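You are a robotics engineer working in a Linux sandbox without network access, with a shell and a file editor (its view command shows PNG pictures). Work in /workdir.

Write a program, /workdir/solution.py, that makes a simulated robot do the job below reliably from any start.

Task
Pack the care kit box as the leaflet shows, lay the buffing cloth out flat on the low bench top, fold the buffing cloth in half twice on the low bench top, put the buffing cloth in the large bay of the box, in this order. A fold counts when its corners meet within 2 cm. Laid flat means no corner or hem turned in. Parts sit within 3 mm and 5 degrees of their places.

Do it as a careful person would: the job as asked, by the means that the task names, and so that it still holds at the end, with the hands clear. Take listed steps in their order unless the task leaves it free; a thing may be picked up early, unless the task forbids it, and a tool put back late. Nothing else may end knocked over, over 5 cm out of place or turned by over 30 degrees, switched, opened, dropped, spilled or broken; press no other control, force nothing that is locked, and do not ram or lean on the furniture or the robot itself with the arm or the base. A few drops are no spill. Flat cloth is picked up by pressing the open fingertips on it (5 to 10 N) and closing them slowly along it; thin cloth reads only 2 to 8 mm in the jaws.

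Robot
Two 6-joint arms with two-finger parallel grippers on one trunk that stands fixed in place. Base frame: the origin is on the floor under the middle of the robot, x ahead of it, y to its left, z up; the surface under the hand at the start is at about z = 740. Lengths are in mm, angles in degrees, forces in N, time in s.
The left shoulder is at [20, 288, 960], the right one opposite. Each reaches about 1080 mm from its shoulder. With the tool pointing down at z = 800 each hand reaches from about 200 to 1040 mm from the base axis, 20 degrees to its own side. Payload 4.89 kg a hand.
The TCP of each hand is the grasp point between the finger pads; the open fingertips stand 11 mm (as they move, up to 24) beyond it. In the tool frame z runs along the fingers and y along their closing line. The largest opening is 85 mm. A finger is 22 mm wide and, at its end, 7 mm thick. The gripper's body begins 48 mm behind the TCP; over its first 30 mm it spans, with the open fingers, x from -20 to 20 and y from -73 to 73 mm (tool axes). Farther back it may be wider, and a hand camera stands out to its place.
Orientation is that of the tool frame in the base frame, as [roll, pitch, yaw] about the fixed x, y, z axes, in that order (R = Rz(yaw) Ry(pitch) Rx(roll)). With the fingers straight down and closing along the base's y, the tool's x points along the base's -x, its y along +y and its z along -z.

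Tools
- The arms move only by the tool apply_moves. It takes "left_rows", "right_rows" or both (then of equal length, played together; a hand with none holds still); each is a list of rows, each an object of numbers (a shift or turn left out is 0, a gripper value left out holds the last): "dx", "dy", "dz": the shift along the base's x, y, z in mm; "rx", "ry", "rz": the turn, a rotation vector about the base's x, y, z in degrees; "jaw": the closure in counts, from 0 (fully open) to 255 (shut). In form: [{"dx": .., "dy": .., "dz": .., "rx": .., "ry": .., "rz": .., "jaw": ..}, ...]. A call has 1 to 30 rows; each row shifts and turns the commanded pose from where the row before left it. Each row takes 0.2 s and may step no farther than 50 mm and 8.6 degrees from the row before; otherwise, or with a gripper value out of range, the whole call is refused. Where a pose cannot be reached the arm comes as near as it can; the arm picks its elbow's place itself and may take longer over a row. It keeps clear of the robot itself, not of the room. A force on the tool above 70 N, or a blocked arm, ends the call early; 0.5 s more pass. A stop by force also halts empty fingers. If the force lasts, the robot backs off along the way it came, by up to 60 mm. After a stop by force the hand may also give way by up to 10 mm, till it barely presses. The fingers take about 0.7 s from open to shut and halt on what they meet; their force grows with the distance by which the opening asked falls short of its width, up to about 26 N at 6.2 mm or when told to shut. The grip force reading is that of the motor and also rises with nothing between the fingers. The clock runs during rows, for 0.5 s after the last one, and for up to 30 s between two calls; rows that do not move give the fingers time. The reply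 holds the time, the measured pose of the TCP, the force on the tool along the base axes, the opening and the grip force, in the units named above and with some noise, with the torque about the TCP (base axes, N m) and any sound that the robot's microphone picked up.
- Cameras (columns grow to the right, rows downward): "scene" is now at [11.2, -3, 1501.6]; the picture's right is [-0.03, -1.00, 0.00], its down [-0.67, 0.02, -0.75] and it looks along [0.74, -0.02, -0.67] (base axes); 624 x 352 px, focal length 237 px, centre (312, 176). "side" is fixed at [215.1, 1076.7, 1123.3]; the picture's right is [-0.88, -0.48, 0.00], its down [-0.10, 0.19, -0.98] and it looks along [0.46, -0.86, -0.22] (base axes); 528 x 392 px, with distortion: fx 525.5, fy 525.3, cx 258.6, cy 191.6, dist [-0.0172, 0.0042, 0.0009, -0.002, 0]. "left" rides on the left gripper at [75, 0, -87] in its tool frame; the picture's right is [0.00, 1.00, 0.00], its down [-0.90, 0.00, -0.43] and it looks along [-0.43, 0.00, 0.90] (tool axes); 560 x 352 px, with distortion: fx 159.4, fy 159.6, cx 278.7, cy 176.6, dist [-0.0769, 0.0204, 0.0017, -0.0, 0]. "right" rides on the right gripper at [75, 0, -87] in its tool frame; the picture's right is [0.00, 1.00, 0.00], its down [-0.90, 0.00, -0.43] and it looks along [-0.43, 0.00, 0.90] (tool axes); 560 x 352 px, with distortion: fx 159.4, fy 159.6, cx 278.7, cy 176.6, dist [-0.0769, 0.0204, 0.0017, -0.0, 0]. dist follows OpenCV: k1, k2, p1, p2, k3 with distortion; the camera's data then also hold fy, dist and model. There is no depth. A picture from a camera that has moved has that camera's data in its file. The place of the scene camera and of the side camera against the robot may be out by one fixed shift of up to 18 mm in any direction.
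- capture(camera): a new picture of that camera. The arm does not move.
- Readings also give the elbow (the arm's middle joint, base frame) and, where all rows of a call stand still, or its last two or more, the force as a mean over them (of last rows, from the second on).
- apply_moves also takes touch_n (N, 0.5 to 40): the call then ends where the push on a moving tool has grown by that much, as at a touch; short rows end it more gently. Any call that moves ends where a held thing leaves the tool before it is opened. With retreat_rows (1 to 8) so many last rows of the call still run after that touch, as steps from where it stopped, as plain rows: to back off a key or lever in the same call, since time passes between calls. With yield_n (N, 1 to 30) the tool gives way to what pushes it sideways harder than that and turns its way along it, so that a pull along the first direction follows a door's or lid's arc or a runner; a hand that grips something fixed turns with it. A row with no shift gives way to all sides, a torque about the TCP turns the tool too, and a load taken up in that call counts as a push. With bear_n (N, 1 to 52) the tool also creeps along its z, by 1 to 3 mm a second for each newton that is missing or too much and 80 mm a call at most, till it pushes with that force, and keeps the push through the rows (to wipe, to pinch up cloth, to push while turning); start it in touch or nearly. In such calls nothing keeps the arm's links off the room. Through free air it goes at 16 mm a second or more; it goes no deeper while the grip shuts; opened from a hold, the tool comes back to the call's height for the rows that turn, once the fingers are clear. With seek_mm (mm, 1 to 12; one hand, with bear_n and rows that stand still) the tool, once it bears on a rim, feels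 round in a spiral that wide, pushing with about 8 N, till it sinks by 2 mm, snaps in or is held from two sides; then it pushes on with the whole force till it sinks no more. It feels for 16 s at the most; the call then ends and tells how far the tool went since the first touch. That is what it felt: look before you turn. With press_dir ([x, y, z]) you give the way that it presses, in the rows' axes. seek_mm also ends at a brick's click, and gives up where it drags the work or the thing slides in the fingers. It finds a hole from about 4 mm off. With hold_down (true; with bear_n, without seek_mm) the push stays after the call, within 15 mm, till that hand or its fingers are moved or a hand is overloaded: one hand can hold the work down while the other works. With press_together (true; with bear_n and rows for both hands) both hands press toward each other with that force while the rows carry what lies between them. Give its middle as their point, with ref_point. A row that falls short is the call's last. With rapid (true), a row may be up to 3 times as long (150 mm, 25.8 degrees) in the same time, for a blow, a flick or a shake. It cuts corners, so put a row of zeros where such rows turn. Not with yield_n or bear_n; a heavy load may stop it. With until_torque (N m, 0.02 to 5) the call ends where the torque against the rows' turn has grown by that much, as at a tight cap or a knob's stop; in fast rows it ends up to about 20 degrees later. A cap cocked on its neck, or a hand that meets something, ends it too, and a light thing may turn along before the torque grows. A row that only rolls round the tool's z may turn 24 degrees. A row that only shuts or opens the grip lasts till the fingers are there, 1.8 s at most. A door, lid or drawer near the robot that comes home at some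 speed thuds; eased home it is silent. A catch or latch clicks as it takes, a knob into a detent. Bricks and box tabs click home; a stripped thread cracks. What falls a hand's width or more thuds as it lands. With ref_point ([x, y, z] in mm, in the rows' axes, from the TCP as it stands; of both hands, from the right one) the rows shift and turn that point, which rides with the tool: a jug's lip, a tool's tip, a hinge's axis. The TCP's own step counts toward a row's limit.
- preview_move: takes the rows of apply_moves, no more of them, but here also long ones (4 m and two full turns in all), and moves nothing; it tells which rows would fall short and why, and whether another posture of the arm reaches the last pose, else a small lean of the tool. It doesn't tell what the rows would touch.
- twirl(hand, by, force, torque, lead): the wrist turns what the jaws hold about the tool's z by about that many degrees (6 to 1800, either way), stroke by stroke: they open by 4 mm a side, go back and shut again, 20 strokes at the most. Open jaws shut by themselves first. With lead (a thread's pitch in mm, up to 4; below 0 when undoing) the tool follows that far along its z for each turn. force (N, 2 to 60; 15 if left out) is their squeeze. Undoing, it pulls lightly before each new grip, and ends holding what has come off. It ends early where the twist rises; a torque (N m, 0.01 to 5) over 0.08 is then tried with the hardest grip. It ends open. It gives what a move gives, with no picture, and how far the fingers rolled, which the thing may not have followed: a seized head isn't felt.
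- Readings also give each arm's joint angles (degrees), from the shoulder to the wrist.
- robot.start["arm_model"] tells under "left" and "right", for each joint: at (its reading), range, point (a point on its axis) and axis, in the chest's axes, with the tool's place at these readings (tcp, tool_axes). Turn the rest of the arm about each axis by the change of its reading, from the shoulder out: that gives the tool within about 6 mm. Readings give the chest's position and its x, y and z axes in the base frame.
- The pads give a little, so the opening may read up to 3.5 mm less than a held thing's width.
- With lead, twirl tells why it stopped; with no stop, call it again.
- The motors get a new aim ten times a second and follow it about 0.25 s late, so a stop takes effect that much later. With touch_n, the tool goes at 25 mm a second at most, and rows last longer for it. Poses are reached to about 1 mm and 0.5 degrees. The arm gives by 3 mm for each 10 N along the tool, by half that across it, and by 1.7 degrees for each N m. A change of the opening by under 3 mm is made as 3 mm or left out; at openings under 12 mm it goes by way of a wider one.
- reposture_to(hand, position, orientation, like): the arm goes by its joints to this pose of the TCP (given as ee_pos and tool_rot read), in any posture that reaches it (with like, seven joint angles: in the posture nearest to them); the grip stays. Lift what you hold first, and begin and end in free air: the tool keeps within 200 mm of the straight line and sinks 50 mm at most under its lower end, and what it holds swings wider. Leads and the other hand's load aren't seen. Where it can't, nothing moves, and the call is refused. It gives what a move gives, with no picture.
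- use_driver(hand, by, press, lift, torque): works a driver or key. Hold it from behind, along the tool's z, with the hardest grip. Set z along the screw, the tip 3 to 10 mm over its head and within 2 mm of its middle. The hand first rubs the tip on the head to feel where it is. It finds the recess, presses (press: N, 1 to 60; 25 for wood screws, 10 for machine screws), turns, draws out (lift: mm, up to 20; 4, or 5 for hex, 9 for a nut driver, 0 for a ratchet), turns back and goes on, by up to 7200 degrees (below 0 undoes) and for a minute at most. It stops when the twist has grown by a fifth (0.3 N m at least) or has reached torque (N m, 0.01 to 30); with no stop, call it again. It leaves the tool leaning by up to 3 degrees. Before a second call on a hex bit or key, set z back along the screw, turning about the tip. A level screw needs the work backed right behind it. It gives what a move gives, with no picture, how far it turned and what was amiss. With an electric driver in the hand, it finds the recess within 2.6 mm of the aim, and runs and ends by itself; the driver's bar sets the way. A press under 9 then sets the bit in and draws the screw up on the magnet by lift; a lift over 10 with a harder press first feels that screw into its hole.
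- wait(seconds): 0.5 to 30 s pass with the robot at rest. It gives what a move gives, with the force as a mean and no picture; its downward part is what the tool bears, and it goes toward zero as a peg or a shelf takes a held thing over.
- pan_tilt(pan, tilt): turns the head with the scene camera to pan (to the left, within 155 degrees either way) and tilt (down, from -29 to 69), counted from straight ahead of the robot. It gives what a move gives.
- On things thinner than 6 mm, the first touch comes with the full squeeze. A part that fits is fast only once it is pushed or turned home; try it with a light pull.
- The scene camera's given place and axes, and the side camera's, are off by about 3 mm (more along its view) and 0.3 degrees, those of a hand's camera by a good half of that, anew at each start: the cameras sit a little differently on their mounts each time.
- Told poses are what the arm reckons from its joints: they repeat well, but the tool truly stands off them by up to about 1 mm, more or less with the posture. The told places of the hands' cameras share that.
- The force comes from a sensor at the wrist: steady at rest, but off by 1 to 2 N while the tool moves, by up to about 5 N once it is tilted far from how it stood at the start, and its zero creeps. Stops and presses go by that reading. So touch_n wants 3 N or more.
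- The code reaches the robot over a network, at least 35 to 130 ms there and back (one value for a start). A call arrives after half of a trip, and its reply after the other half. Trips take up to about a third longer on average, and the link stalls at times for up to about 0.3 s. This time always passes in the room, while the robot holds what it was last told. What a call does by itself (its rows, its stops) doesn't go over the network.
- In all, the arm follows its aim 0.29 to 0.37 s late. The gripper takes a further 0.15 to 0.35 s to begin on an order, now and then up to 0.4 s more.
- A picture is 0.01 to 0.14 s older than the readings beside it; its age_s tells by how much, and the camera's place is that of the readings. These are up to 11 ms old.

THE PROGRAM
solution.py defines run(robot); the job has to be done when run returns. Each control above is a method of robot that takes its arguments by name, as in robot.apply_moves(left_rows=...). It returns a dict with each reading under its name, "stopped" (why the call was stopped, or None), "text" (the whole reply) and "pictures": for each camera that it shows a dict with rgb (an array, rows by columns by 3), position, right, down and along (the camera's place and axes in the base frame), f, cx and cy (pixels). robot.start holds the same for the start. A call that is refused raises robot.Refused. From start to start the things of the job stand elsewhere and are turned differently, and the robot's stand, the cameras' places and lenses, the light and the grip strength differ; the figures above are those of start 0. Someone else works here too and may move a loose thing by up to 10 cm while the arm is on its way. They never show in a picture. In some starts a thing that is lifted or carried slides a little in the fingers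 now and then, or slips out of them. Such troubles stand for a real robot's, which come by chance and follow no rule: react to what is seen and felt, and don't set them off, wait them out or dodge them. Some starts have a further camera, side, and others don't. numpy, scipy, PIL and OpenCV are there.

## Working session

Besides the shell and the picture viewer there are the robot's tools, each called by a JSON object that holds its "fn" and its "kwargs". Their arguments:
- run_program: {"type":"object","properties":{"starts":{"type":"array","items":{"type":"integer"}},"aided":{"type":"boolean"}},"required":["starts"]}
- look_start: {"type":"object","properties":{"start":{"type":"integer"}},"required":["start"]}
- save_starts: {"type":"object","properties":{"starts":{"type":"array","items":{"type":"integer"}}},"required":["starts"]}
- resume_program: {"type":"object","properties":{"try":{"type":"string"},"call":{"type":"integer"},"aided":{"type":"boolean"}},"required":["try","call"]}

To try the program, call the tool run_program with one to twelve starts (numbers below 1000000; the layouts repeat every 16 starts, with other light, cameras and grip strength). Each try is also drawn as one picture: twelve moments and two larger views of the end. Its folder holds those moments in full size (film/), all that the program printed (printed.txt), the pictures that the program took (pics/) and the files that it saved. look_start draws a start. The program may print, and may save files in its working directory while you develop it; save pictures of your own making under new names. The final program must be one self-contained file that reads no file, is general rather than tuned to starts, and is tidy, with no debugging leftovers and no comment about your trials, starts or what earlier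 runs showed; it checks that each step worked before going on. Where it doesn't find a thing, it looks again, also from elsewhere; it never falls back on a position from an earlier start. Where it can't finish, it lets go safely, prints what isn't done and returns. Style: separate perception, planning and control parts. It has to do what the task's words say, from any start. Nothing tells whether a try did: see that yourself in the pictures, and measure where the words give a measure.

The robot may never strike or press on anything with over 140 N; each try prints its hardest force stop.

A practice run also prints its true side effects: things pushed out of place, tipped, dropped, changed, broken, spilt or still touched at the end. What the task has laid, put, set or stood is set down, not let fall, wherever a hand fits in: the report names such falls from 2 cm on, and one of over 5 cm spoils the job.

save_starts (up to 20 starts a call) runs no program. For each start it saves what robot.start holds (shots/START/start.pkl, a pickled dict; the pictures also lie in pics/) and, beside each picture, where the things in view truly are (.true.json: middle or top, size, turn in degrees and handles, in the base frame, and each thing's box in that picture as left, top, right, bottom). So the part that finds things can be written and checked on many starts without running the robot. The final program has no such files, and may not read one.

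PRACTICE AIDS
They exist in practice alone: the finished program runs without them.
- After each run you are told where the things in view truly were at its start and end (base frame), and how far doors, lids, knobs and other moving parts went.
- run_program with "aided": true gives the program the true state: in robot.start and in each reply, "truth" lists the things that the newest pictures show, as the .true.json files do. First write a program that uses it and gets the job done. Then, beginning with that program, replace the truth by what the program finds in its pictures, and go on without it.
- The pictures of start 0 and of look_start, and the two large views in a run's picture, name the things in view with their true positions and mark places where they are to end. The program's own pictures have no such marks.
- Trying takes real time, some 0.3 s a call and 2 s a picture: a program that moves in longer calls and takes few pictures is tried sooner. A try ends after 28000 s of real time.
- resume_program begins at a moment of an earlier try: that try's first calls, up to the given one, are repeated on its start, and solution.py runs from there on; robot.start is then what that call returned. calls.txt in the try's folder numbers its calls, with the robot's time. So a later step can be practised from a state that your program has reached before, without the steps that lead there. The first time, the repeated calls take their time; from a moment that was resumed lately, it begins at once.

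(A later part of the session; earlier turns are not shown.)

```bash
cat /tmp/bench.out; cd /workdir; ls dev; wc -l dev/p*.py
```

```text
base0.py
bench.sh
brief.sh
build.sh
c1.py
c2.py
c3.py
c4.py
cbrief.sh
cshow.py
e1.py
e10.py
e11.py
e12.py
e13.py
e14.py
e15.py
e16.py
e17.py
e18.py
e19.py
e2.py
e20.py
e21.py
e3.py
e4.py
e5.py
e6.py
e7.py
e8.py
e9.py
last.sh
lib.py
m1.py
mock.py
mont.py
p00_head.py
p05_shapes.py
p10_view.py
p12_find.py
p14_fit.py
p16_cloth.py
p20_scene.py
p30_kin.py
p32_plan.py
p34_cloth_plan.py
p40_ctl.py
p42_eyes.py
p44_pack.py
p46_cloth.py
p90_run.py
sub.py
t_bench.py
t_box.py
t_find.py
t_plan.py
top.py
truth.py
v_drape.py
x_clog.py
x_cloth.py
x_cloth2.py
x_dbg.py
x_util.py
   110 dev/p00_head.py
   177 dev/p05_shapes.py
    90 dev/p10_view.py
   218 dev/p12_find.py
    92 dev/p14_fit.py
   161 dev/p16_cloth.py
   144 dev/p20_scene.py
    51 dev/p30_kin.py
   273 dev/p32_plan.py
   167 dev/p34_cloth_plan.py
   140 dev/p40_ctl.py
   115 dev/p42_eyes.py
   253 dev/p44_pack.py
   345 dev/p46_cloth.py
    99 dev/p90_run.py
  2435 total
```

```bash
cd /workdir; ps aux | grep python | head; cat dev/p90_run.py dev/p00_head.py
```

```text
agent     9231  0.0  0.0   4320  2644 ?        S    16:44   0:00 grep python


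# ======================================================================================
# The job
# ======================================================================================
class Job:
    """The steps in their order, and how far they have got."""
    CLOTH_STEPS = ("laying the cloth out flat and folding it", "folding the cloth again", "putting the cloth in the box")
    PATIENCE = 2400.0       # seconds

    def __init__(self, robot):
        self.body, self.scene = Body(robot), Scene()
        self.eyes = Eyes(self.body, self.scene)
        self.packer = Packer(self.body, self.eyes, self.scene)
        self.hands = ClothHands(self.body, self.eyes, self.scene)
        self.spreader, self.folder = Spreader(self.hands), Folder(self.hands)
        self.cloth_steps_done = 0

    def get_ready(self):
        """Brings the box within the right hand's reach, calibrates both hands' cameras on it and finds the parts."""
        self.eyes.park("right")
        self.calibrate("left")
        self.packer.slide_box(PACKING_Y)
        self.calibrate("right")
        self.eyes.survey(PARTS)

    def calibrate(self, hand):
        for _ in range(3):
            self.eyes.find_box(hand)
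            if self.eyes.calibrate(hand):
                return
        raise Failed("the box can't be made out")

    def unpacked(self):
        return [part for part in PARTS if part not in self.scene.packed]

    def pack_box(self):
        """Packs what is not in the box, till a look finds all the parts in their seats."""
        for _ in range(3):
            if self.unpacked() and not is_at_work(self.scene, PACKING_Y):
                self.packer.slide_box(PACKING_Y)
            for part in self.unpacked():
                self.packer.pack(part)
            self.eyes.check_packed()
            if not self.unpacked():
                return
        raise Failed("parts don't stay in their seats")

    def next_cloth_step(self):
        """Checks the last fold and does the step after it; begins anew if the cloth doesn't lie as it should."""
        folded = self.folder.measure(self.cloth_steps_done) if self.cloth_steps_done else None
        if folded is None:
            self.cloth_steps_done = 0
            self.folder.first_fold(self.spreader.spread())
        elif self.cloth_steps_done == 1:
            self.folder.second_fold(*folded)
        else:
            self.folder.stow(*folded)
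            if not self.folder.is_stowed():
                raise Failed("the cloth does not lie neatly in the bay")
        self.cloth_steps_done += 1

    def work_cloth(self):
        afresh = True
        while self.cloth_steps_done < len(self.CLOTH_STEPS):
            try:
                if afresh:
                    self.hands.drop()
                    self.packer.slide_box(ASIDE_Y)
                self.next_cloth_step()
                afresh = False
            except Failed:
                afresh = True
            if self.body.reading["time_s"] > self.PATIENCE and self.cloth_steps_done < 2:
                self.hands.drop()
                raise Failed("the cloth would not lie as it should")

    def undone(self):
        return [f"packing the {part.name}" for part in self.unpacked()] + list(self.CLOTH_STEPS[self.cloth_steps_done:])

    def clear_hands(self):
        for hand in HANDS:
            with contextlib.suppress(Failed):
                self.body.let_go(hand)
                self.eyes.park(hand)


def run(robot):
    job = Job(robot)
    try:
        job.get_ready()
        job.pack_box()
        job.work_cloth()
        job.pack_box()
    except Exception as trouble:        # whatever it is, the hands have to let go safely
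        print(f"Stopped: {trouble}. Not done: {', '.join(job.undone()) or 'the last check'}.")
    else:
        print("The box is packed, and the folded cloth lies in its large bay.")
    job.clear_hands()
"""Packs the care kit box, then spreads the buffing cloth, folds it twice and lays it in the large bay."""
import contextlib
import functools
import heapq
import itertools
import math
from dataclasses import dataclass

import cv2
import numpy as np
from scipy import ndimage, optimize, spatial
from scipy.spatial.transform import Rotation

# ======================================================================================
# Geometry (mm, degrees, base frame)
# ======================================================================================
HANDS = ("left", "right")
X, Y, Z = np.eye(3)
DOWN = np.diag([-1.0, 1.0, -1.0])       # fingers straight down, camera on the robot's side


class Failed(Exception):
    """A step could not be done."""


def vec(*values):
    return np.array(values, float)


def unit(v):
    v = np.asarray(v, float)
    return v / max(np.linalg.norm(v), 1e-12)


def norm(v):
    return float(np.linalg.norm(v))


def at_height(p, z):
    return vec(p[0], p[1], z)


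def heading(degrees):
    return vec(math.cos(math.radians(degrees)), math.sin(math.radians(degrees)), 0)


def bearing(v):
    return math.degrees(math.atan2(v[1], v[0]))


def wrap(degrees, period=360.0):
    return (degrees + period / 2) % period - period / 2


def turn(rotvec):
    return cv2.Rodrigues(np.radians(np.asarray(rotvec, float)))[0]


def turn_of(matrix):
    return np.degrees(Rotation.from_matrix(matrix).as_rotvec())


def angle_between(a, b):
    return math.degrees(math.acos(np.clip(unit(a) @ unit(b), -1, 1)))


def frame_from(z, y):
    """Rotation whose z axis is z and whose y axis is as near to y as it can be."""
    z = unit(z)
    y = unit(y - (y @ z) * z)
    return np.column_stack([np.cross(y, z), y, z])


@dataclass
class Pose:
    p: np.ndarray
    R: np.ndarray

    def __matmul__(self, other):
        return Pose(self.p + self.R @ other.p, self.R @ other.R)

    def inverse(self):
        return Pose(-self.R.T @ self.p, self.R.T)

    def to_world(self, points):
        return np.asarray(points, float) @ self.R.T + self.p

    def to_local(self, points):
        return (np.asarray(points, float) - self.p) @ self.R

    def shifted(self, shift):
        return Pose(self.p + shift, self.R)

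    def raised(self, height):
        return self.shifted(height * Z)

    def backed(self, distance):
        return self.shifted(-distance * self.R[:, 2])

    def toward(self, other, share):
        return Pose(self.p + share * (other.p - self.p), turn(share * turn_of(other.R @ self.R.T)) @ self.R)


def tool_down(p, yaw=0.0, lean=None):
    """Tool pose with the fingers down, turned by yaw; lean tips the fingers that way, by its length in degrees."""
    R = turn(yaw * Z) @ DOWN
    if lean is not None:
        R = turn(np.cross(lean, Z)) @ R
    return Pose(np.asarray(p, float), R)
```

```bash
cd /workdir; cat dev/p32_plan.py dev/p30_kin.py
```

```text
# ======================================================================================
# Planning: where to look from, how to hold a part and where to set it down
# ======================================================================================
CLEAR_Z = 900.0         # a TCP this high passes over everything on the bench
APPROACH = 30.0         # the last stretch to and from a part runs along the fingers
BOX_OPENING = 36.0      # of the fingers that take the box by a wall
PACKING_Y = 90.0        # the box stands here to be packed,
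ASIDE_Y = 305.0         # and here while the cloth is worked


def viewpoint(arm, now, eye, target, yaws=range(-180, 180, 30)):
    """A reachable tool pose that puts the hand's camera near eye, with target in the clear part of its picture."""
    outward, options = unit(at_height(eye - arm.base, 0)), []
    for drawn_in, lean, yaw in itertools.product((0, 25, 50, 90, 140), (0, 10, 20, 30), yaws):
        R, place = tool_down(eye, yaw, lean * outward).R, eye - drawn_in * outward
        p = place - R @ CAMERA
        p[2] = max(p[2], CLEAR_Z - 10 + 55 * abs(R[2, 1]))
        x, y, z = (target - p) @ R - CAMERA
        ahead, aside = math.degrees(math.atan2(-x, z)), math.degrees(math.atan2(y, z))
        cost = drawn_in / 15 + lean / 10 + ((ahead - 3) / 14) ** 2 + (aside / 45) ** 2
        options.append((cost + norm(turn_of(R @ now.R.T)) / 70 + abs(yaw) / 200, Pose(p, R)))
    for _, pose in sorted(options, key=lambda option: option[0]):
        if arm.reaches(pose):
            return pose
    raise Failed("a place can't be looked at")


@dataclass(eq=False)
class Hold:
    """A way to hold a part."""
    tool: Pose          # in the part's frame
    width: float
    cost: float


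def hold_at(point, pointing, closing, width, cost, inset=6.0):
    """The hold that has a point of the part between the pads, inset short of the fingertips."""
    R = frame_from(vec(*pointing), closing)
    return Hold(Pose(vec(*point) - (fingertip(width) - inset) * R[:, 2], R), width, cost)


def slanted(degrees):
    return math.sin(math.radians(degrees)), 0, -math.cos(math.radians(degrees))


GRIP_LEVELS = {BOTTLE: (46, 54), TIN: (32,), APPLICATOR: (43,), CORK: (39, 45)}     # above the foot, from above
UPEND_LEVELS = {BOTTLE: (46, 36), TIN: (22,), APPLICATOR: (44,), CORK: (30, 38, 24)}


def round_holds(part, slants, levels):
    """Holds across a round part, the fingers slanting from its axis."""
    holds = []
    for (number, slant), (rank, level) in itertools.product(enumerate(slants), enumerate(levels)):
        z = level - part.height / 2
        radius = float(part.radius_at(z))
        insets = (6.0,) if abs(slant) < 45 else (radius - 3, radius - 7, radius - 9)
        holds += [hold_at((0, 0, z), slanted(slant), Y, 2 * radius, 0.3 * (number + rank + i), inset) for i, inset in enumerate(insets)]
    return holds


def top_holds(part, exact):
    """Holds on a standing part that leave its foot free; exact keeps to those that are good for fitting it in."""
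    if part in WELLS:
        return round_holds(part, (0, 12, -12, 24, -24) if exact else (0, 12, -12, 24, -24, 36, -36), GRIP_LEVELS[part])
    offsets = (0, 14, -14) if exact else (0, 14, -14, 36, -36) + ((80, -80) if part is DIVIDER else ())
    slants = (0,) if exact else (0, 12, -12, 24, -24)
    depths = (18, 12, 8) if part is DIVIDER else (14, 9)
    return [hold_at((offset, 0, part.half[2] - depth + 6), slanted(slant), side * Y, part.size[1], abs(offset) / 30 + 0.4 * rank)
            for offset in offsets for slant in slants for rank, depth in enumerate(depths) for side in (1, -1)]


def flat_holds(part):
    """Holds near one end of a slab that lies on its side, across its height."""
    return [hold_at((offset, part.half[1] * up - up * depth, 0), (0, -up, 0), side * Z, part.height, abs(abs(offset) - 62) / 30 + 0.5 * rank, 0)
            for offset in (62, -62, 80, -80, 40, -40) for rank, depth in enumerate((7.5, 6, 4.5)) for up in (1, -1) for side in (1, -1)]


def alike(part, pose):
    """The poses in which a part, turned about its z, fills the same room."""
    step = 10 if part in WELLS else 180 if part is DIVIDER else 360
    return [pose @ level_pose((0, 0, 0), spin) for spin in range(0, 360, step)]


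def way_in(tool, height):
    """From over a place down to the tool pose there."""
    near = tool.backed(APPROACH)
    return [Pose(at_height(near.p, max(height, near.p[2])), tool.R), near, tool]


class Surroundings:
    """What a hand has to keep off near one place."""

    def __init__(self, scene, middle, part):
        self.ground, self.things = scene.obstacles(middle, without=part)

    def room(self, tool, opening, more=()):
        """The least gap between the gripper and a thing, or -1 if it comes too near the ground."""
        gaps = []
        for points in (self.ground, np.concatenate([self.things, *more])):
            local = tool.to_local(points)
            local = local[(local[:, 2] < 36) & (np.abs(local[:, 1]) < 85) & (local[:, 0] > -55) & (local[:, 0] < 110)]
            gaps.append(gripper_distance(local, opening).min(initial=12.0))
        return float(gaps[1]) if gaps[0] > 0.8 else -1.0

    def is_open(self, tool, opening, own):
        """Whether the open gripper gets to a tool pose past everything, the part's own surface included."""
        near = tool.backed(APPROACH)
        poses = [tool.backed(d) for d in (0, 10, 20, 30)] + [near.raised(h) for h in (20, 40, 70)]
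        return all(self.room(pose, opening, [own]) > 1.5 for pose in poses)


def can_work_at(arm, scene, tool):
    """Whether the arm gets down to a tool pose, with its wrist clear of the bench and the things on it."""
    if not arm.reaches(*way_in(tool, CLEAR_Z)):
        return False
    wrists = [*arm.forward(arm.solve(tool))[1][3:5], tool.to_world(WRIST)]
    return all(p[0] < scene.front - 75 or p[2] > CLEAR_Z + 30 or p[2] > scene.skyline(p, p, 75) + 65 for p in wrists)


def awkwardness(tool):
    return angle_between(tool.R[:, 2], -Z) / 25 + abs(bearing(-tool.R[:, 0])) / 180


@dataclass
class Pick:
    hold: Hold
    tool: Pose
    opening: float
    goal: Pose = None       # where the part is to go


def picks(arm, scene, part, holds):
    """The reachable and free ways to take a part in one of these holds, the best first."""
    pose = scene.places[part]
    near, own = Surroundings(scene, pose.p, part), pose.to_world(part.skin)
    stances = alike(part, pose) if part in WELLS else [pose]
    options = [(hold.cost + awkwardness(tool), hold, tool) for hold in holds for tool in (s @ hold.tool for s in stances) if tool.R[2, 2] < -0.4]
    queue = [(cost, number, hold, tool, None) for number, (cost, hold, tool) in enumerate(options)]
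    heapq.heapify(queue)
    while queue:
        cost, number, hold, tool, opening = heapq.heappop(queue)
        if opening is None:
            if near.room(tool, hold.width) > 1.5 and can_work_at(arm, scene, tool):
                for spare in (20, 13, 8):
                    gap = min(near.room(tool, hold.width + spare), spare / 2)
                    if gap > 1.5:
                        heapq.heappush(queue, (cost + 12 / min(gap, 9), number + spare / 100, hold, tool, hold.width + spare))
        elif near.is_open(tool, opening, own):
            yield Pick(hold, tool, opening)


def placing(arm, scene, part, hold, goals, lifted=0.0):
    """The best of the goals (or a pose alike) to which the hand can bring a part in this hold, or None."""
    for goal in goals:
        near = Surroundings(scene, goal.p, part)
        stances = [s for s in alike(part, goal) if (s @ hold.tool).R[2, 2] < -0.3]
        for stance in sorted(stances, key=lambda s: placing_cost(s @ hold.tool, lifted)):
            tool = (stance @ hold.tool).raised(lifted)
            if near.room(tool, hold.width + 10) > 1.0 and arm.reaches(tool.raised(100)) and can_work_at(arm, scene, tool):
                return stance
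    return None


def placing_cost(tool, into_rack):
    """Over the rack the fingers close across it, so that the camera looks along its wells."""
    return awkwardness(tool) + (3 * abs(tool.R[1, 1]) if into_rack else 0)


def free_spots(scene, part, rotations):
    """Poses with these rotations in which a part has room around it on the bare bench, the handiest first."""
    handy = vec(scene.front + 70, -110, BENCH_Z)
    ground, things = scene.obstacles(handy, without=part, reach=450)
    taken = spatial.cKDTree(np.concatenate([ground[ground[:, 2] > BENCH_Z + 1], things])[:, :2])
    options = []
    for R in rotations:
        outline = part.skin[::25] @ R.T
        for spot in bench_grid(((scene.front + 30, -520), (scene.front + 290, 60)), 20).reshape(-1, 3):
            gap = min(taken.query((spot + outline)[:, :2])[0].min(), spot[0] + outline[:, 0].min() - scene.front + 15)
            if gap > 25:
                options.append((norm(spot - handy) + 4 * max(60 - gap, 0), Pose(spot - lowest_z(part, np.zeros(3), R) * Z, R)))
    return [pose for _, pose in sorted(options, key=lambda option: option[0])[:8]]


def standing_spots(scene, part):
    return free_spots(scene, part, [np.eye(3)] if part in WELLS else [turn(yaw * Z) for yaw in (90, 45, 135, 0)])


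def plan_move(arm, scene, part, may_fit):
    """The next thing to do with a part, as ("fit" | "set" | "hand over", Pick): fit it in if it stands level,
    else stand it up in a free spot, else lay it there in a way from which it can be stood up."""
    tilt, plans = tilt_of(scene.places[part]), []
    if may_fit and tilt < 3.5:
        plans.append(("fit", top_holds(part, True), lambda: [scene.seat(part)], 8.0))
    if tilt < 50:
        plans.append(("set", top_holds(part, False), lambda: standing_spots(scene, part), 0.0))
    elif part in WELLS:
        lying = [turn(yaw * Z) @ turn(90 * Y) for yaw in (0, 180)]
        plans.append(("set", round_holds(part, (-60, -68), UPEND_LEVELS[part]), lambda: standing_spots(scene, part), 0.0))
        plans.append(("set", round_holds(part, (90, -90, 75, -75, 105, -105, 120, 60), UPEND_LEVELS[part]), lambda: free_spots(scene, part, lying), 0.0))
    else:
        plans.append(("hand over", flat_holds(part), None, 0.0))
    for kind, holds, find_goals, lifted in plans:
        goals, tried = find_goals and find_goals(), {}
        for pick in picks(arm, scene, part, holds):
            if kind == "hand over":
                return kind, pick
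            if pick.hold not in tried:
                tried[pick.hold] = placing(arm, scene, part, pick.hold, goals, lifted)
            pick.goal = tried[pick.hold]
            if pick.goal is not None:
                return kind, pick
    raise Failed(f"there is no way to take hold of the {part.name}")


def plan_carry(arm, scene, joints, start, goal, load):
    """Tool poses that take a load (points in the tool frame) low over the things on the bench, the joints turning evenly."""
    last, shares = arm.solve(goal), np.linspace(0, 1, 7)
    poses = [start.toward(goal, share) for share in shares]
    if last is not None:
        poses[1:-1] = [Pose(pose.p, arm.forward(joints + share * (last - joints))[0].R) for pose, share in zip(poses[1:-1], shares[1:-1])]
    hang = max(-(np.concatenate([load, HAND_CORNERS]) @ pose.R[2]).min() for pose in poses)
    height, path = scene.skyline(start.p, goal.p) + 22 + hang, []
    for pose in poses:
        high, inward = pose.raised(max(height - pose.p[2], 0)), unit(at_height(arm.base - pose.p, 0))
        path.append(next(filter(arm.reaches, (high.shifted(way * inward) for way in range(0, 160, 15))), high))
    return path + [goal]


def plan_handover(scene, part, hold):
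    """The part's pose in the air between the hands, and the left hand's hold on it. The hands meet in a V."""
    right = tool_down((scene.front + 130, -110, 845), 0, 45 * Y)
    pose = right @ hold.tool.inverse()
    top = 1 if pose.R[1, 2] > 0 else -1
    offset = -math.copysign(min(120 - abs(hold.tool.p[0]), 60), hold.tool.p[0])
    closing = pose.R.T @ tool_down(pose.p, 0, -45 * Y).R[:, 1]
    return pose, hold_at((offset, 0, top * (part.half[2] - 10)), (0, 0, -top), closing, part.size[1], 0)


def box_goal(scene, y):
    """The box near the front edge, its small bay toward the robot."""
    return level_pose((scene.front + 160, y, BENCH_Z + BOX.half[2]), 90)


def is_at_work(scene, y, leeway=1.0):
    box = scene.places[BOX]
    return norm(box.p - box_goal(scene, y).p) < 15 * leeway and abs(wrap(bearing(box.R[:, 0]) - 90)) < 4 * leeway


def plan_box_drag(arm, scene, goal):
    """Tool poses that take the box by a wall and slide it to the goal, turning it where the bench is free."""
    box = scene.places[BOX]
    yaw, swing = bearing(box.R[:, 0]), wrap(bearing(goal.R[:, 0]) - bearing(box.R[:, 0]))
    path = [box]
    if abs(swing) > 12:
        spot = vec(scene.front + 170, 270, box.p[2])
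        path += [level_pose(spot, yaw + share * swing) for share in np.linspace(0, 1, 2 + int(abs(swing) / 25))]
    path.append(goal)
    wall, depth = (BOX.half[:2] + vec(*BOX.bay) / 2) / 2, BOX.half[2] + 4
    grips = [((side * wall[0], 0, depth), yaw) for side in (1, -1) for yaw in (90, -90)]
    grips += [((0, side * wall[1], depth), yaw) for side in ((-1,) if scene.packed else (-1, 1)) for yaw in (0, 180)]
    near, options = Surroundings(scene, box.p, None), []
    for point, yaw in grips:
        tools = [pose @ tool_down(point, yaw) for pose in path]
        joints = [arm.solve(tool) for tool in [tools[0].raised(70), *tools, tools[-1].raised(70)]]
        if all(j is not None for j in joints) and np.abs(np.diff([j[5] for j in joints])).max() < 90:
            pull = unit(path[1].p - box.p) @ unit(at_height(tools[0].p - box.p, 0))
            cramped = near.room(tools[0], BOX_OPENING) < 4
            options.append((max(abs(j[5]) for j in joints) / 180 - pull + 5 * cramped, tools))
    if not options:
        raise Failed("the box can't be reached")
    return min(options, key=lambda option: option[0])[1]

class Kinematics:
    """One arm's joints, from the model that the robot gives at the start."""
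    ACTIVE = [0, 1, 3, 4, 5, 6]
    MARGIN = vec(5, 5, 14, 5, 5, 4)

    def __init__(self, start, hand):
        model = start["arm_model"][hand]
        chest = Pose(vec(*start["chest position"]), np.array(start["chest axes"], float).T)
        pick = lambda key: np.array(model[key], float)[self.ACTIVE]
        self.rest, self.range = pick("at"), pick("range")
        self.points = chest.to_world(pick("point"))
        self.axes = np.array([chest.R @ unit(a) for a in pick("axis")])
        axes = Rotation.from_matrix(np.array(model["tool_axes"], float).T).as_matrix()
        self.tool = chest @ Pose(vec(*model["tcp"]), axes)
        self.base = self.points[0]

    def forward(self, joints):
        """The tool's pose, and a point on and the direction of each joint's axis."""
        link, points, axes = Pose(np.zeros(3), np.eye(3)), [], []
        for point, axis, angle in zip(self.points, self.axes, joints - self.rest):
            points.append(link.to_world(point))
            axes.append(link.R @ axis)
            R = turn(axis * angle)
            link = link @ Pose(point - R @ point, R)
        return link @ self.tool, np.array(points), np.array(axes)

    def solve(self, pose):
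        """Joint angles for a tool pose, in the arm's usual posture, or None if it is out of reach."""
        joints = self.rest.copy()
        joints[0] += self.axes[0, 2] * wrap(bearing(pose.p - self.base) - bearing(self.tool.p - self.base))
        for _ in range(40):
            now, points, axes = self.forward(joints)
            swing = np.cross(now.R[:, 2], pose.R[:, 2])
            swing = unit(swing) * math.radians(angle_between(now.R[:, 2], pose.R[:, 2]))
            error = np.r_[pose.p - now.p, 300 * swing]
            if norm(error) < 0.3:
                roll = turn_of(pose.R @ now.R.T) @ axes[5]
                joints[5] = wrap(joints[5] + roll)
                inside = (joints >= self.range[:, 0] + self.MARGIN) & (joints <= self.range[:, 1] - self.MARGIN)
                return joints if inside.all() and 15 < joints[4] < 165 else None
            across = axes[:5] - np.outer(axes[:5] @ now.R[:, 2], now.R[:, 2])
            jacobian = np.hstack([np.cross(axes[:5], now.p - points[:5]), 300 * across]).T
            step = np.degrees(np.linalg.solve(jacobian.T @ jacobian + 25 * np.eye(5), jacobian.T @ error))
            joints[:5] += step * min(1.0, 20 / max(np.abs(step).max(), 1e-9))
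            joints[2] = max(joints[2], 3.0)
        return None

    def reaches(self, *poses):
        return all(self.solve(pose) is not None for pose in poses)
```

```bash
cd /workdir; cat dev/p40_ctl.py dev/p42_eyes.py
```

```text
# ======================================================================================
# Control: moving the arms
# ======================================================================================
ROW_KEYS = ("dx", "dy", "dz", "rx", "ry", "rz")


def jaw_counts(opening):
    return int(round(np.clip((85 - opening) * 2.95, 0, 255))) if opening > 0 else 255


class Body:
    """The robot's two arms."""
    ROW_MM, ROW_DEG, ROWS_PER_CALL = 45.0, 8.0, 29

    def __init__(self, robot):
        self.robot = robot
        self.reading = robot.start
        self.arms = {hand: Kinematics(robot.start, hand) for hand in HANDS}
        self.aims = {hand: self.pose(hand) for hand in HANDS}       # the commanded poses, which the rows add to

    def pose(self, hand):
        angles = self.reading[hand + "_tool_rot"]
        return Pose(vec(*self.reading[hand + "_ee_pos"]), Rotation.from_euler("xyz", angles, degrees=True).as_matrix())

    def joints(self, hand):
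        return np.array(self.reading[hand + "_joint angles"], float)[Kinematics.ACTIVE]

    def opening(self, hand):
        return self.reading[hand + "_opening"]

    def squeeze(self, hand):
        return self.reading[hand + "_finger_force"]

    def holds(self, hand):
        return self.squeeze(hand) > 3 and self.opening(hand) > 0.7

    def send(self, rows, **options):
        """Plays rows ({hand: list}); returns why they stopped early, or None."""
        try:
            self.reading = self.robot.apply_moves(**{hand + "_rows": r for hand, r in rows.items()}, **options)
        except self.robot.Refused as refusal:
            raise Failed(f"a move was refused: {refusal}") from refusal
        for hand in rows:
            aim, now = self.aims[hand], self.pose(hand)
            for row in rows[hand]:
                change = vec(*(row.get(key, 0) for key in ROW_KEYS))
                aim = Pose(aim.p + change[:3], turn(change[3:]) @ aim.R)
            on_track = norm(now.p - aim.p) < 1.3 and norm(turn_of(now.R @ aim.R.T)) < 0.6
            self.aims[hand] = aim if on_track and not self.reading["stopped"] else now
        return self.reading["stopped"]

    def _leg(self, hand, start, first, goal):
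        """The poses between two as a function of the share done, turning the way the wrist can; and the turn's size."""
        arm = self.arms[hand]
        last = arm.solve(goal)
        if first is None or last is None or abs(last[5] - first[5]) < 100:
            return (lambda share: start.toward(goal, share)), norm(turn_of(goal.R @ start.R.T)), last
        before, after = (turn_of(pose.R @ arm.forward(joints)[0].R.T) for pose, joints in ((start, first), (goal, last)))

        def between(share):
            R = turn(before + share * (after - before)) @ arm.forward(first + share * (last - first))[0].R
            return Pose(start.p + share * (goal.p - start.p), R)
        marks = [between(share).R for share in np.linspace(0, 1, 13)]
        return between, 12 * max(norm(turn_of(b @ a.T)) for a, b in zip(marks, marks[1:])), last

    def rows(self, paths, step):
        """Rows that take each hand through its poses ({hand: list}, of equal length), together."""
        rows = {hand: [] for hand in paths}
        now = {hand: self.aims[hand] for hand in paths}
        joints = {hand: self.joints(hand) for hand in paths}
        for goals in zip(*paths.values()):
            legs, count = {}, 1
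            for hand, goal in zip(paths, goals):
                legs[hand], angle, joints[hand] = self._leg(hand, now[hand], joints[hand], goal)
                count = max(count, math.ceil(norm(goal.p - now[hand].p) / step), math.ceil(angle / self.ROW_DEG))
            for hand in paths:
                for share in np.arange(1, count + 1) / count:
                    pose = legs[hand](share)
                    change = np.r_[pose.p - now[hand].p, turn_of(pose.R @ now[hand].R.T)]
                    rows[hand].append(dict(zip(ROW_KEYS, map(float, change))))
                    now[hand] = pose
        return rows

    def follow(self, paths, step=ROW_MM, jaw=None, **options):
        """Moves the hands through their poses; returns why they stopped early, or None."""
        rows = self.rows(paths, step)
        for hand in rows:
            if jaw is not None:
                rows[hand][0]["jaw"] = jaw_counts(jaw)
            rows[hand].append({})
        for first in range(0, len(next(iter(rows.values()))), self.ROWS_PER_CALL):
            stopped = self.send({hand: r[first:first + self.ROWS_PER_CALL] for hand, r in rows.items()}, **options)
            if stopped:
                return stopped
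        return None

    def go(self, paths, **options):
        """Like follow, in free air: the hands have to arrive."""
        if self.follow(paths, **options):
            raise Failed("a hand was stopped on its way")
        for hand, path in paths.items():
            if not self.is_at(hand, path[-1]):
                self.follow({hand: path[-1:]})
            if not self.is_at(hand, path[-1]):
                raise Failed(f"the {hand} hand did not get to its place")

    def move(self, hand, *poses, **options):
        self.go({hand: list(poses)}, **options)

    def is_at(self, hand, goal):
        now = self.pose(hand)
        return norm(now.p - goal.p) < 6 and norm(turn_of(goal.R @ now.R.T)) < 3

    def plumb(self, hand, distance):
        """The pose straight under the commanded one."""
        return self.aims[hand].raised(-distance)

    def nudge(self, hand, goal):
        """Moves by the small difference to a pose, whatever gap there is between the commanded and the measured one."""
        aim, now = self.aims[hand], self.pose(hand)
        self.move(hand, Pose(aim.p + goal.p - now.p, goal.R @ now.R.T @ aim.R))

    def touch(self, hand, goal, force=4.0, step=ROW_MM):
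        """Moves toward a pose; tells whether the hand met something on the way."""
        return bool(self.follow({hand: [goal]}, step=step, touch_n=force))

    def set_jaw(self, hand, opening):
        self.send({hand: [{"jaw": jaw_counts(opening)}, {}]})
        return self.opening(hand)

    def let_go(self, hand):
        """Lowers whatever the hand holds till it rests, opens the fingers and draws back."""
        now = self.pose(hand)
        if self.holds(hand):
            self.touch(hand, Pose(at_height(now.p, BENCH_Z), now.R), 4)
        self.set_jaw(hand, min(self.opening(hand) + 12, 85))
        if self.pose(hand).p[2] < CLEAR_Z:
            self.follow({hand: way_in(self.pose(hand), CLEAR_Z)[1::-1]})


# ======================================================================================
# Control: looking
# ======================================================================================
LOOK_Z = CLEAR_Z - 10 - CAMERA[2]
PARKED = {"left": tool_down((470, 470, 980)), "right": tool_down((470, -540, 980))}


class Eyes:
    """Takes the hands' cameras where they are needed and keeps the scene up to date."""

    def __init__(self, body, scene):
        self.body, self.scene = body, scene
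        self.mounts = {hand: None for hand in HANDS}

    def view(self, hand):
        picture = self.body.robot.capture(camera=hand)["pictures"][hand]
        return View(picture, self.mounts[hand], self.body.pose(hand), self.body.opening(hand))

    def travel(self, hand, goal, **options):
        """Takes an empty hand up, over everything and to a pose that is clear of everything."""
        now = self.body.pose(hand)
        rise = [now.raised(CLEAR_Z - now.p[2])] if now.p[2] < CLEAR_Z - 5 else []
        self.body.move(hand, *rise, goal, **options)

    def park(self, hand):
        if not self.body.is_at(hand, PARKED[hand]):
            self.travel(hand, PARKED[hand])

    def look(self, hand, eye, target, **options):
        self.travel(hand, viewpoint(self.body.arms[hand], self.body.pose(hand), vec(*eye), vec(*target), **options), jaw=85)
        return self.view(hand)

    def calibrate(self, hand):
        """Finds how the hand's camera sits by looking at the empty box with the wrist turned several ways."""
        middle, views = self.scene.places[BOX].p, []
        for shift, yaws in ((-50, (-60, -75, -90)), (0, (0, 15, -15)), (60, (0, 15, -15)), (0, (90, 75, 105))):
            views.append(self.look(hand, at_height(middle + shift * Y, LOOK_Z), middle, yaws=yaws))
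        if not self.scene.find_box(views[1:3], around(middle, 130)):
            return False
        self.mounts[hand] = fit_mount(views, on_bench(self.scene.places[BOX]))
        if self.mounts[hand] is None:
            return False
        for view in views:
            view.remount(self.mounts[hand])
        self.scene.front = find_front_edge(views) or self.scene.front
        return self.scene.front is not None and self.scene.refit_box(views, self.scene.places[BOX]) and self.scene.orient_box(views)

    def find_box(self, hand):
        """Looks for the box at its last place, then all over the hand's side of the bench."""
        if BOX in self.scene.places:
            box = self.scene.places[BOX]
            view = self.look(hand, at_height(box.p, LOOK_Z + 50), box.p)
            if self.scene.refit_box([view], box) or self.scene.find_box([view], around(box.p, 130)):
                return
        views = []
        for x, y in ((780, 130), (740, 0), (740, 300), (860, 130)):
            views.append(self.look(hand, (x, y, 1080), (x + 30, y, BENCH_Z)))
            if len(views) > 1 and self.scene.find_box(views, ((640, -150), (1050, 420))):
                return
        raise Failed("the box wasn't found")

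    def survey(self, parts):
        """Finds the job board, the cloth and these parts, looking over more of the bench for those that are missing."""
        front, views, missing = self.scene.front, [], list(parts)
        for part in parts:
            self.scene.places.pop(part, None)
        for rows, region in (((-130, -380, -620), ((front, -800), (front + 500, -230))), ((80, -250, -500), ((front, -820), (front + 520, 260)))):
            stops = [(front + 110, y, 20) for y in rows] + [(front + 250, y, 90) for y in rows[:0:-1]]
            views += [self.look("right", (x, y, 1030), (x + ahead, y, BENCH_Z)) for x, y, ahead in stops]
            self.scene.find_board(views, ((front + 100, -720), (front + 330, -330)))
            self.scene.cloth = cloth_footprint(views, front)
            missing = [part for part in sorted(missing, key=lambda part: -len(part.skin)) if not self.scene.find_part(part, views, region)]
            if not missing:
                return
        if parts[0] in missing:
            raise Failed(f"the {parts[0].name} wasn't found")

    def inspect(self, part):
        """Looks at a part from two sides; tells whether it is near its last place. Its neighbours are checked too."""
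        pose = self.scene.places[part]
        lengthwise = pose.R[:, 2] if part in WELLS else pose.R[:, 0]
        across = unit(np.cross(Z, lengthwise)) if abs(lengthwise[2]) < 0.8 else Y
        spread = 120 if part is TIN and tilt_of(pose) < 50 else 70
        eyes = [at_height(pose.p + side * spread * across, LOOK_Z) for side in (1, -1)]
        eyes.sort(key=lambda eye: norm(eye - self.body.pose("right").to_world(CAMERA)))
        views = [self.look("right", eye, pose.p) for eye in eyes]
        for other in PARTS:
            if other is not part and other in self.scene.places and other not in self.scene.packed and self.scene.has_gone(other, views):
                self.scene.find_part(other, views, around(self.scene.places[other].p, 130))
        return views if self.scene.find_part(part, views, around(pose.p, 130)) else None

    def check_packed(self):
        """Looks into the box from two sides, and strikes off the parts that are no longer in their seats."""
        hand, other = HANDS if self.scene.places[BOX].p[1] > (PACKING_Y + ASIDE_Y) / 2 else HANDS[::-1]
        self.park(other)
        self.find_box(hand)
        rack = self.scene.seat(RACK).p
        views = [self.look(hand, at_height(rack + shift, LOOK_Z + 20), rack) for shift in (vec(60, -50, 0), vec(20, 60, 0))]
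        for part in [part for part in self.scene.packed if self.scene.has_gone(part, views)]:
            self.scene.packed.remove(part)

    def locate(self, part):
        """Close views of a part, whose place in the scene is then exact."""
        for _ in range(3):
            if part in self.scene.places:
                last = self.scene.places[part].p
                views = self.inspect(part) if self.body.arms["right"].reaches(tool_down(at_height(last - 150 * X, CLEAR_Z))) else None
                if views and norm(self.scene.places[part].p - last) < 30:
                    return views
                if views:
                    continue
            self.survey([part] + [other for other in PARTS if other is not part and other not in self.scene.packed])
        raise Failed(f"the {part.name} wasn't found")
```

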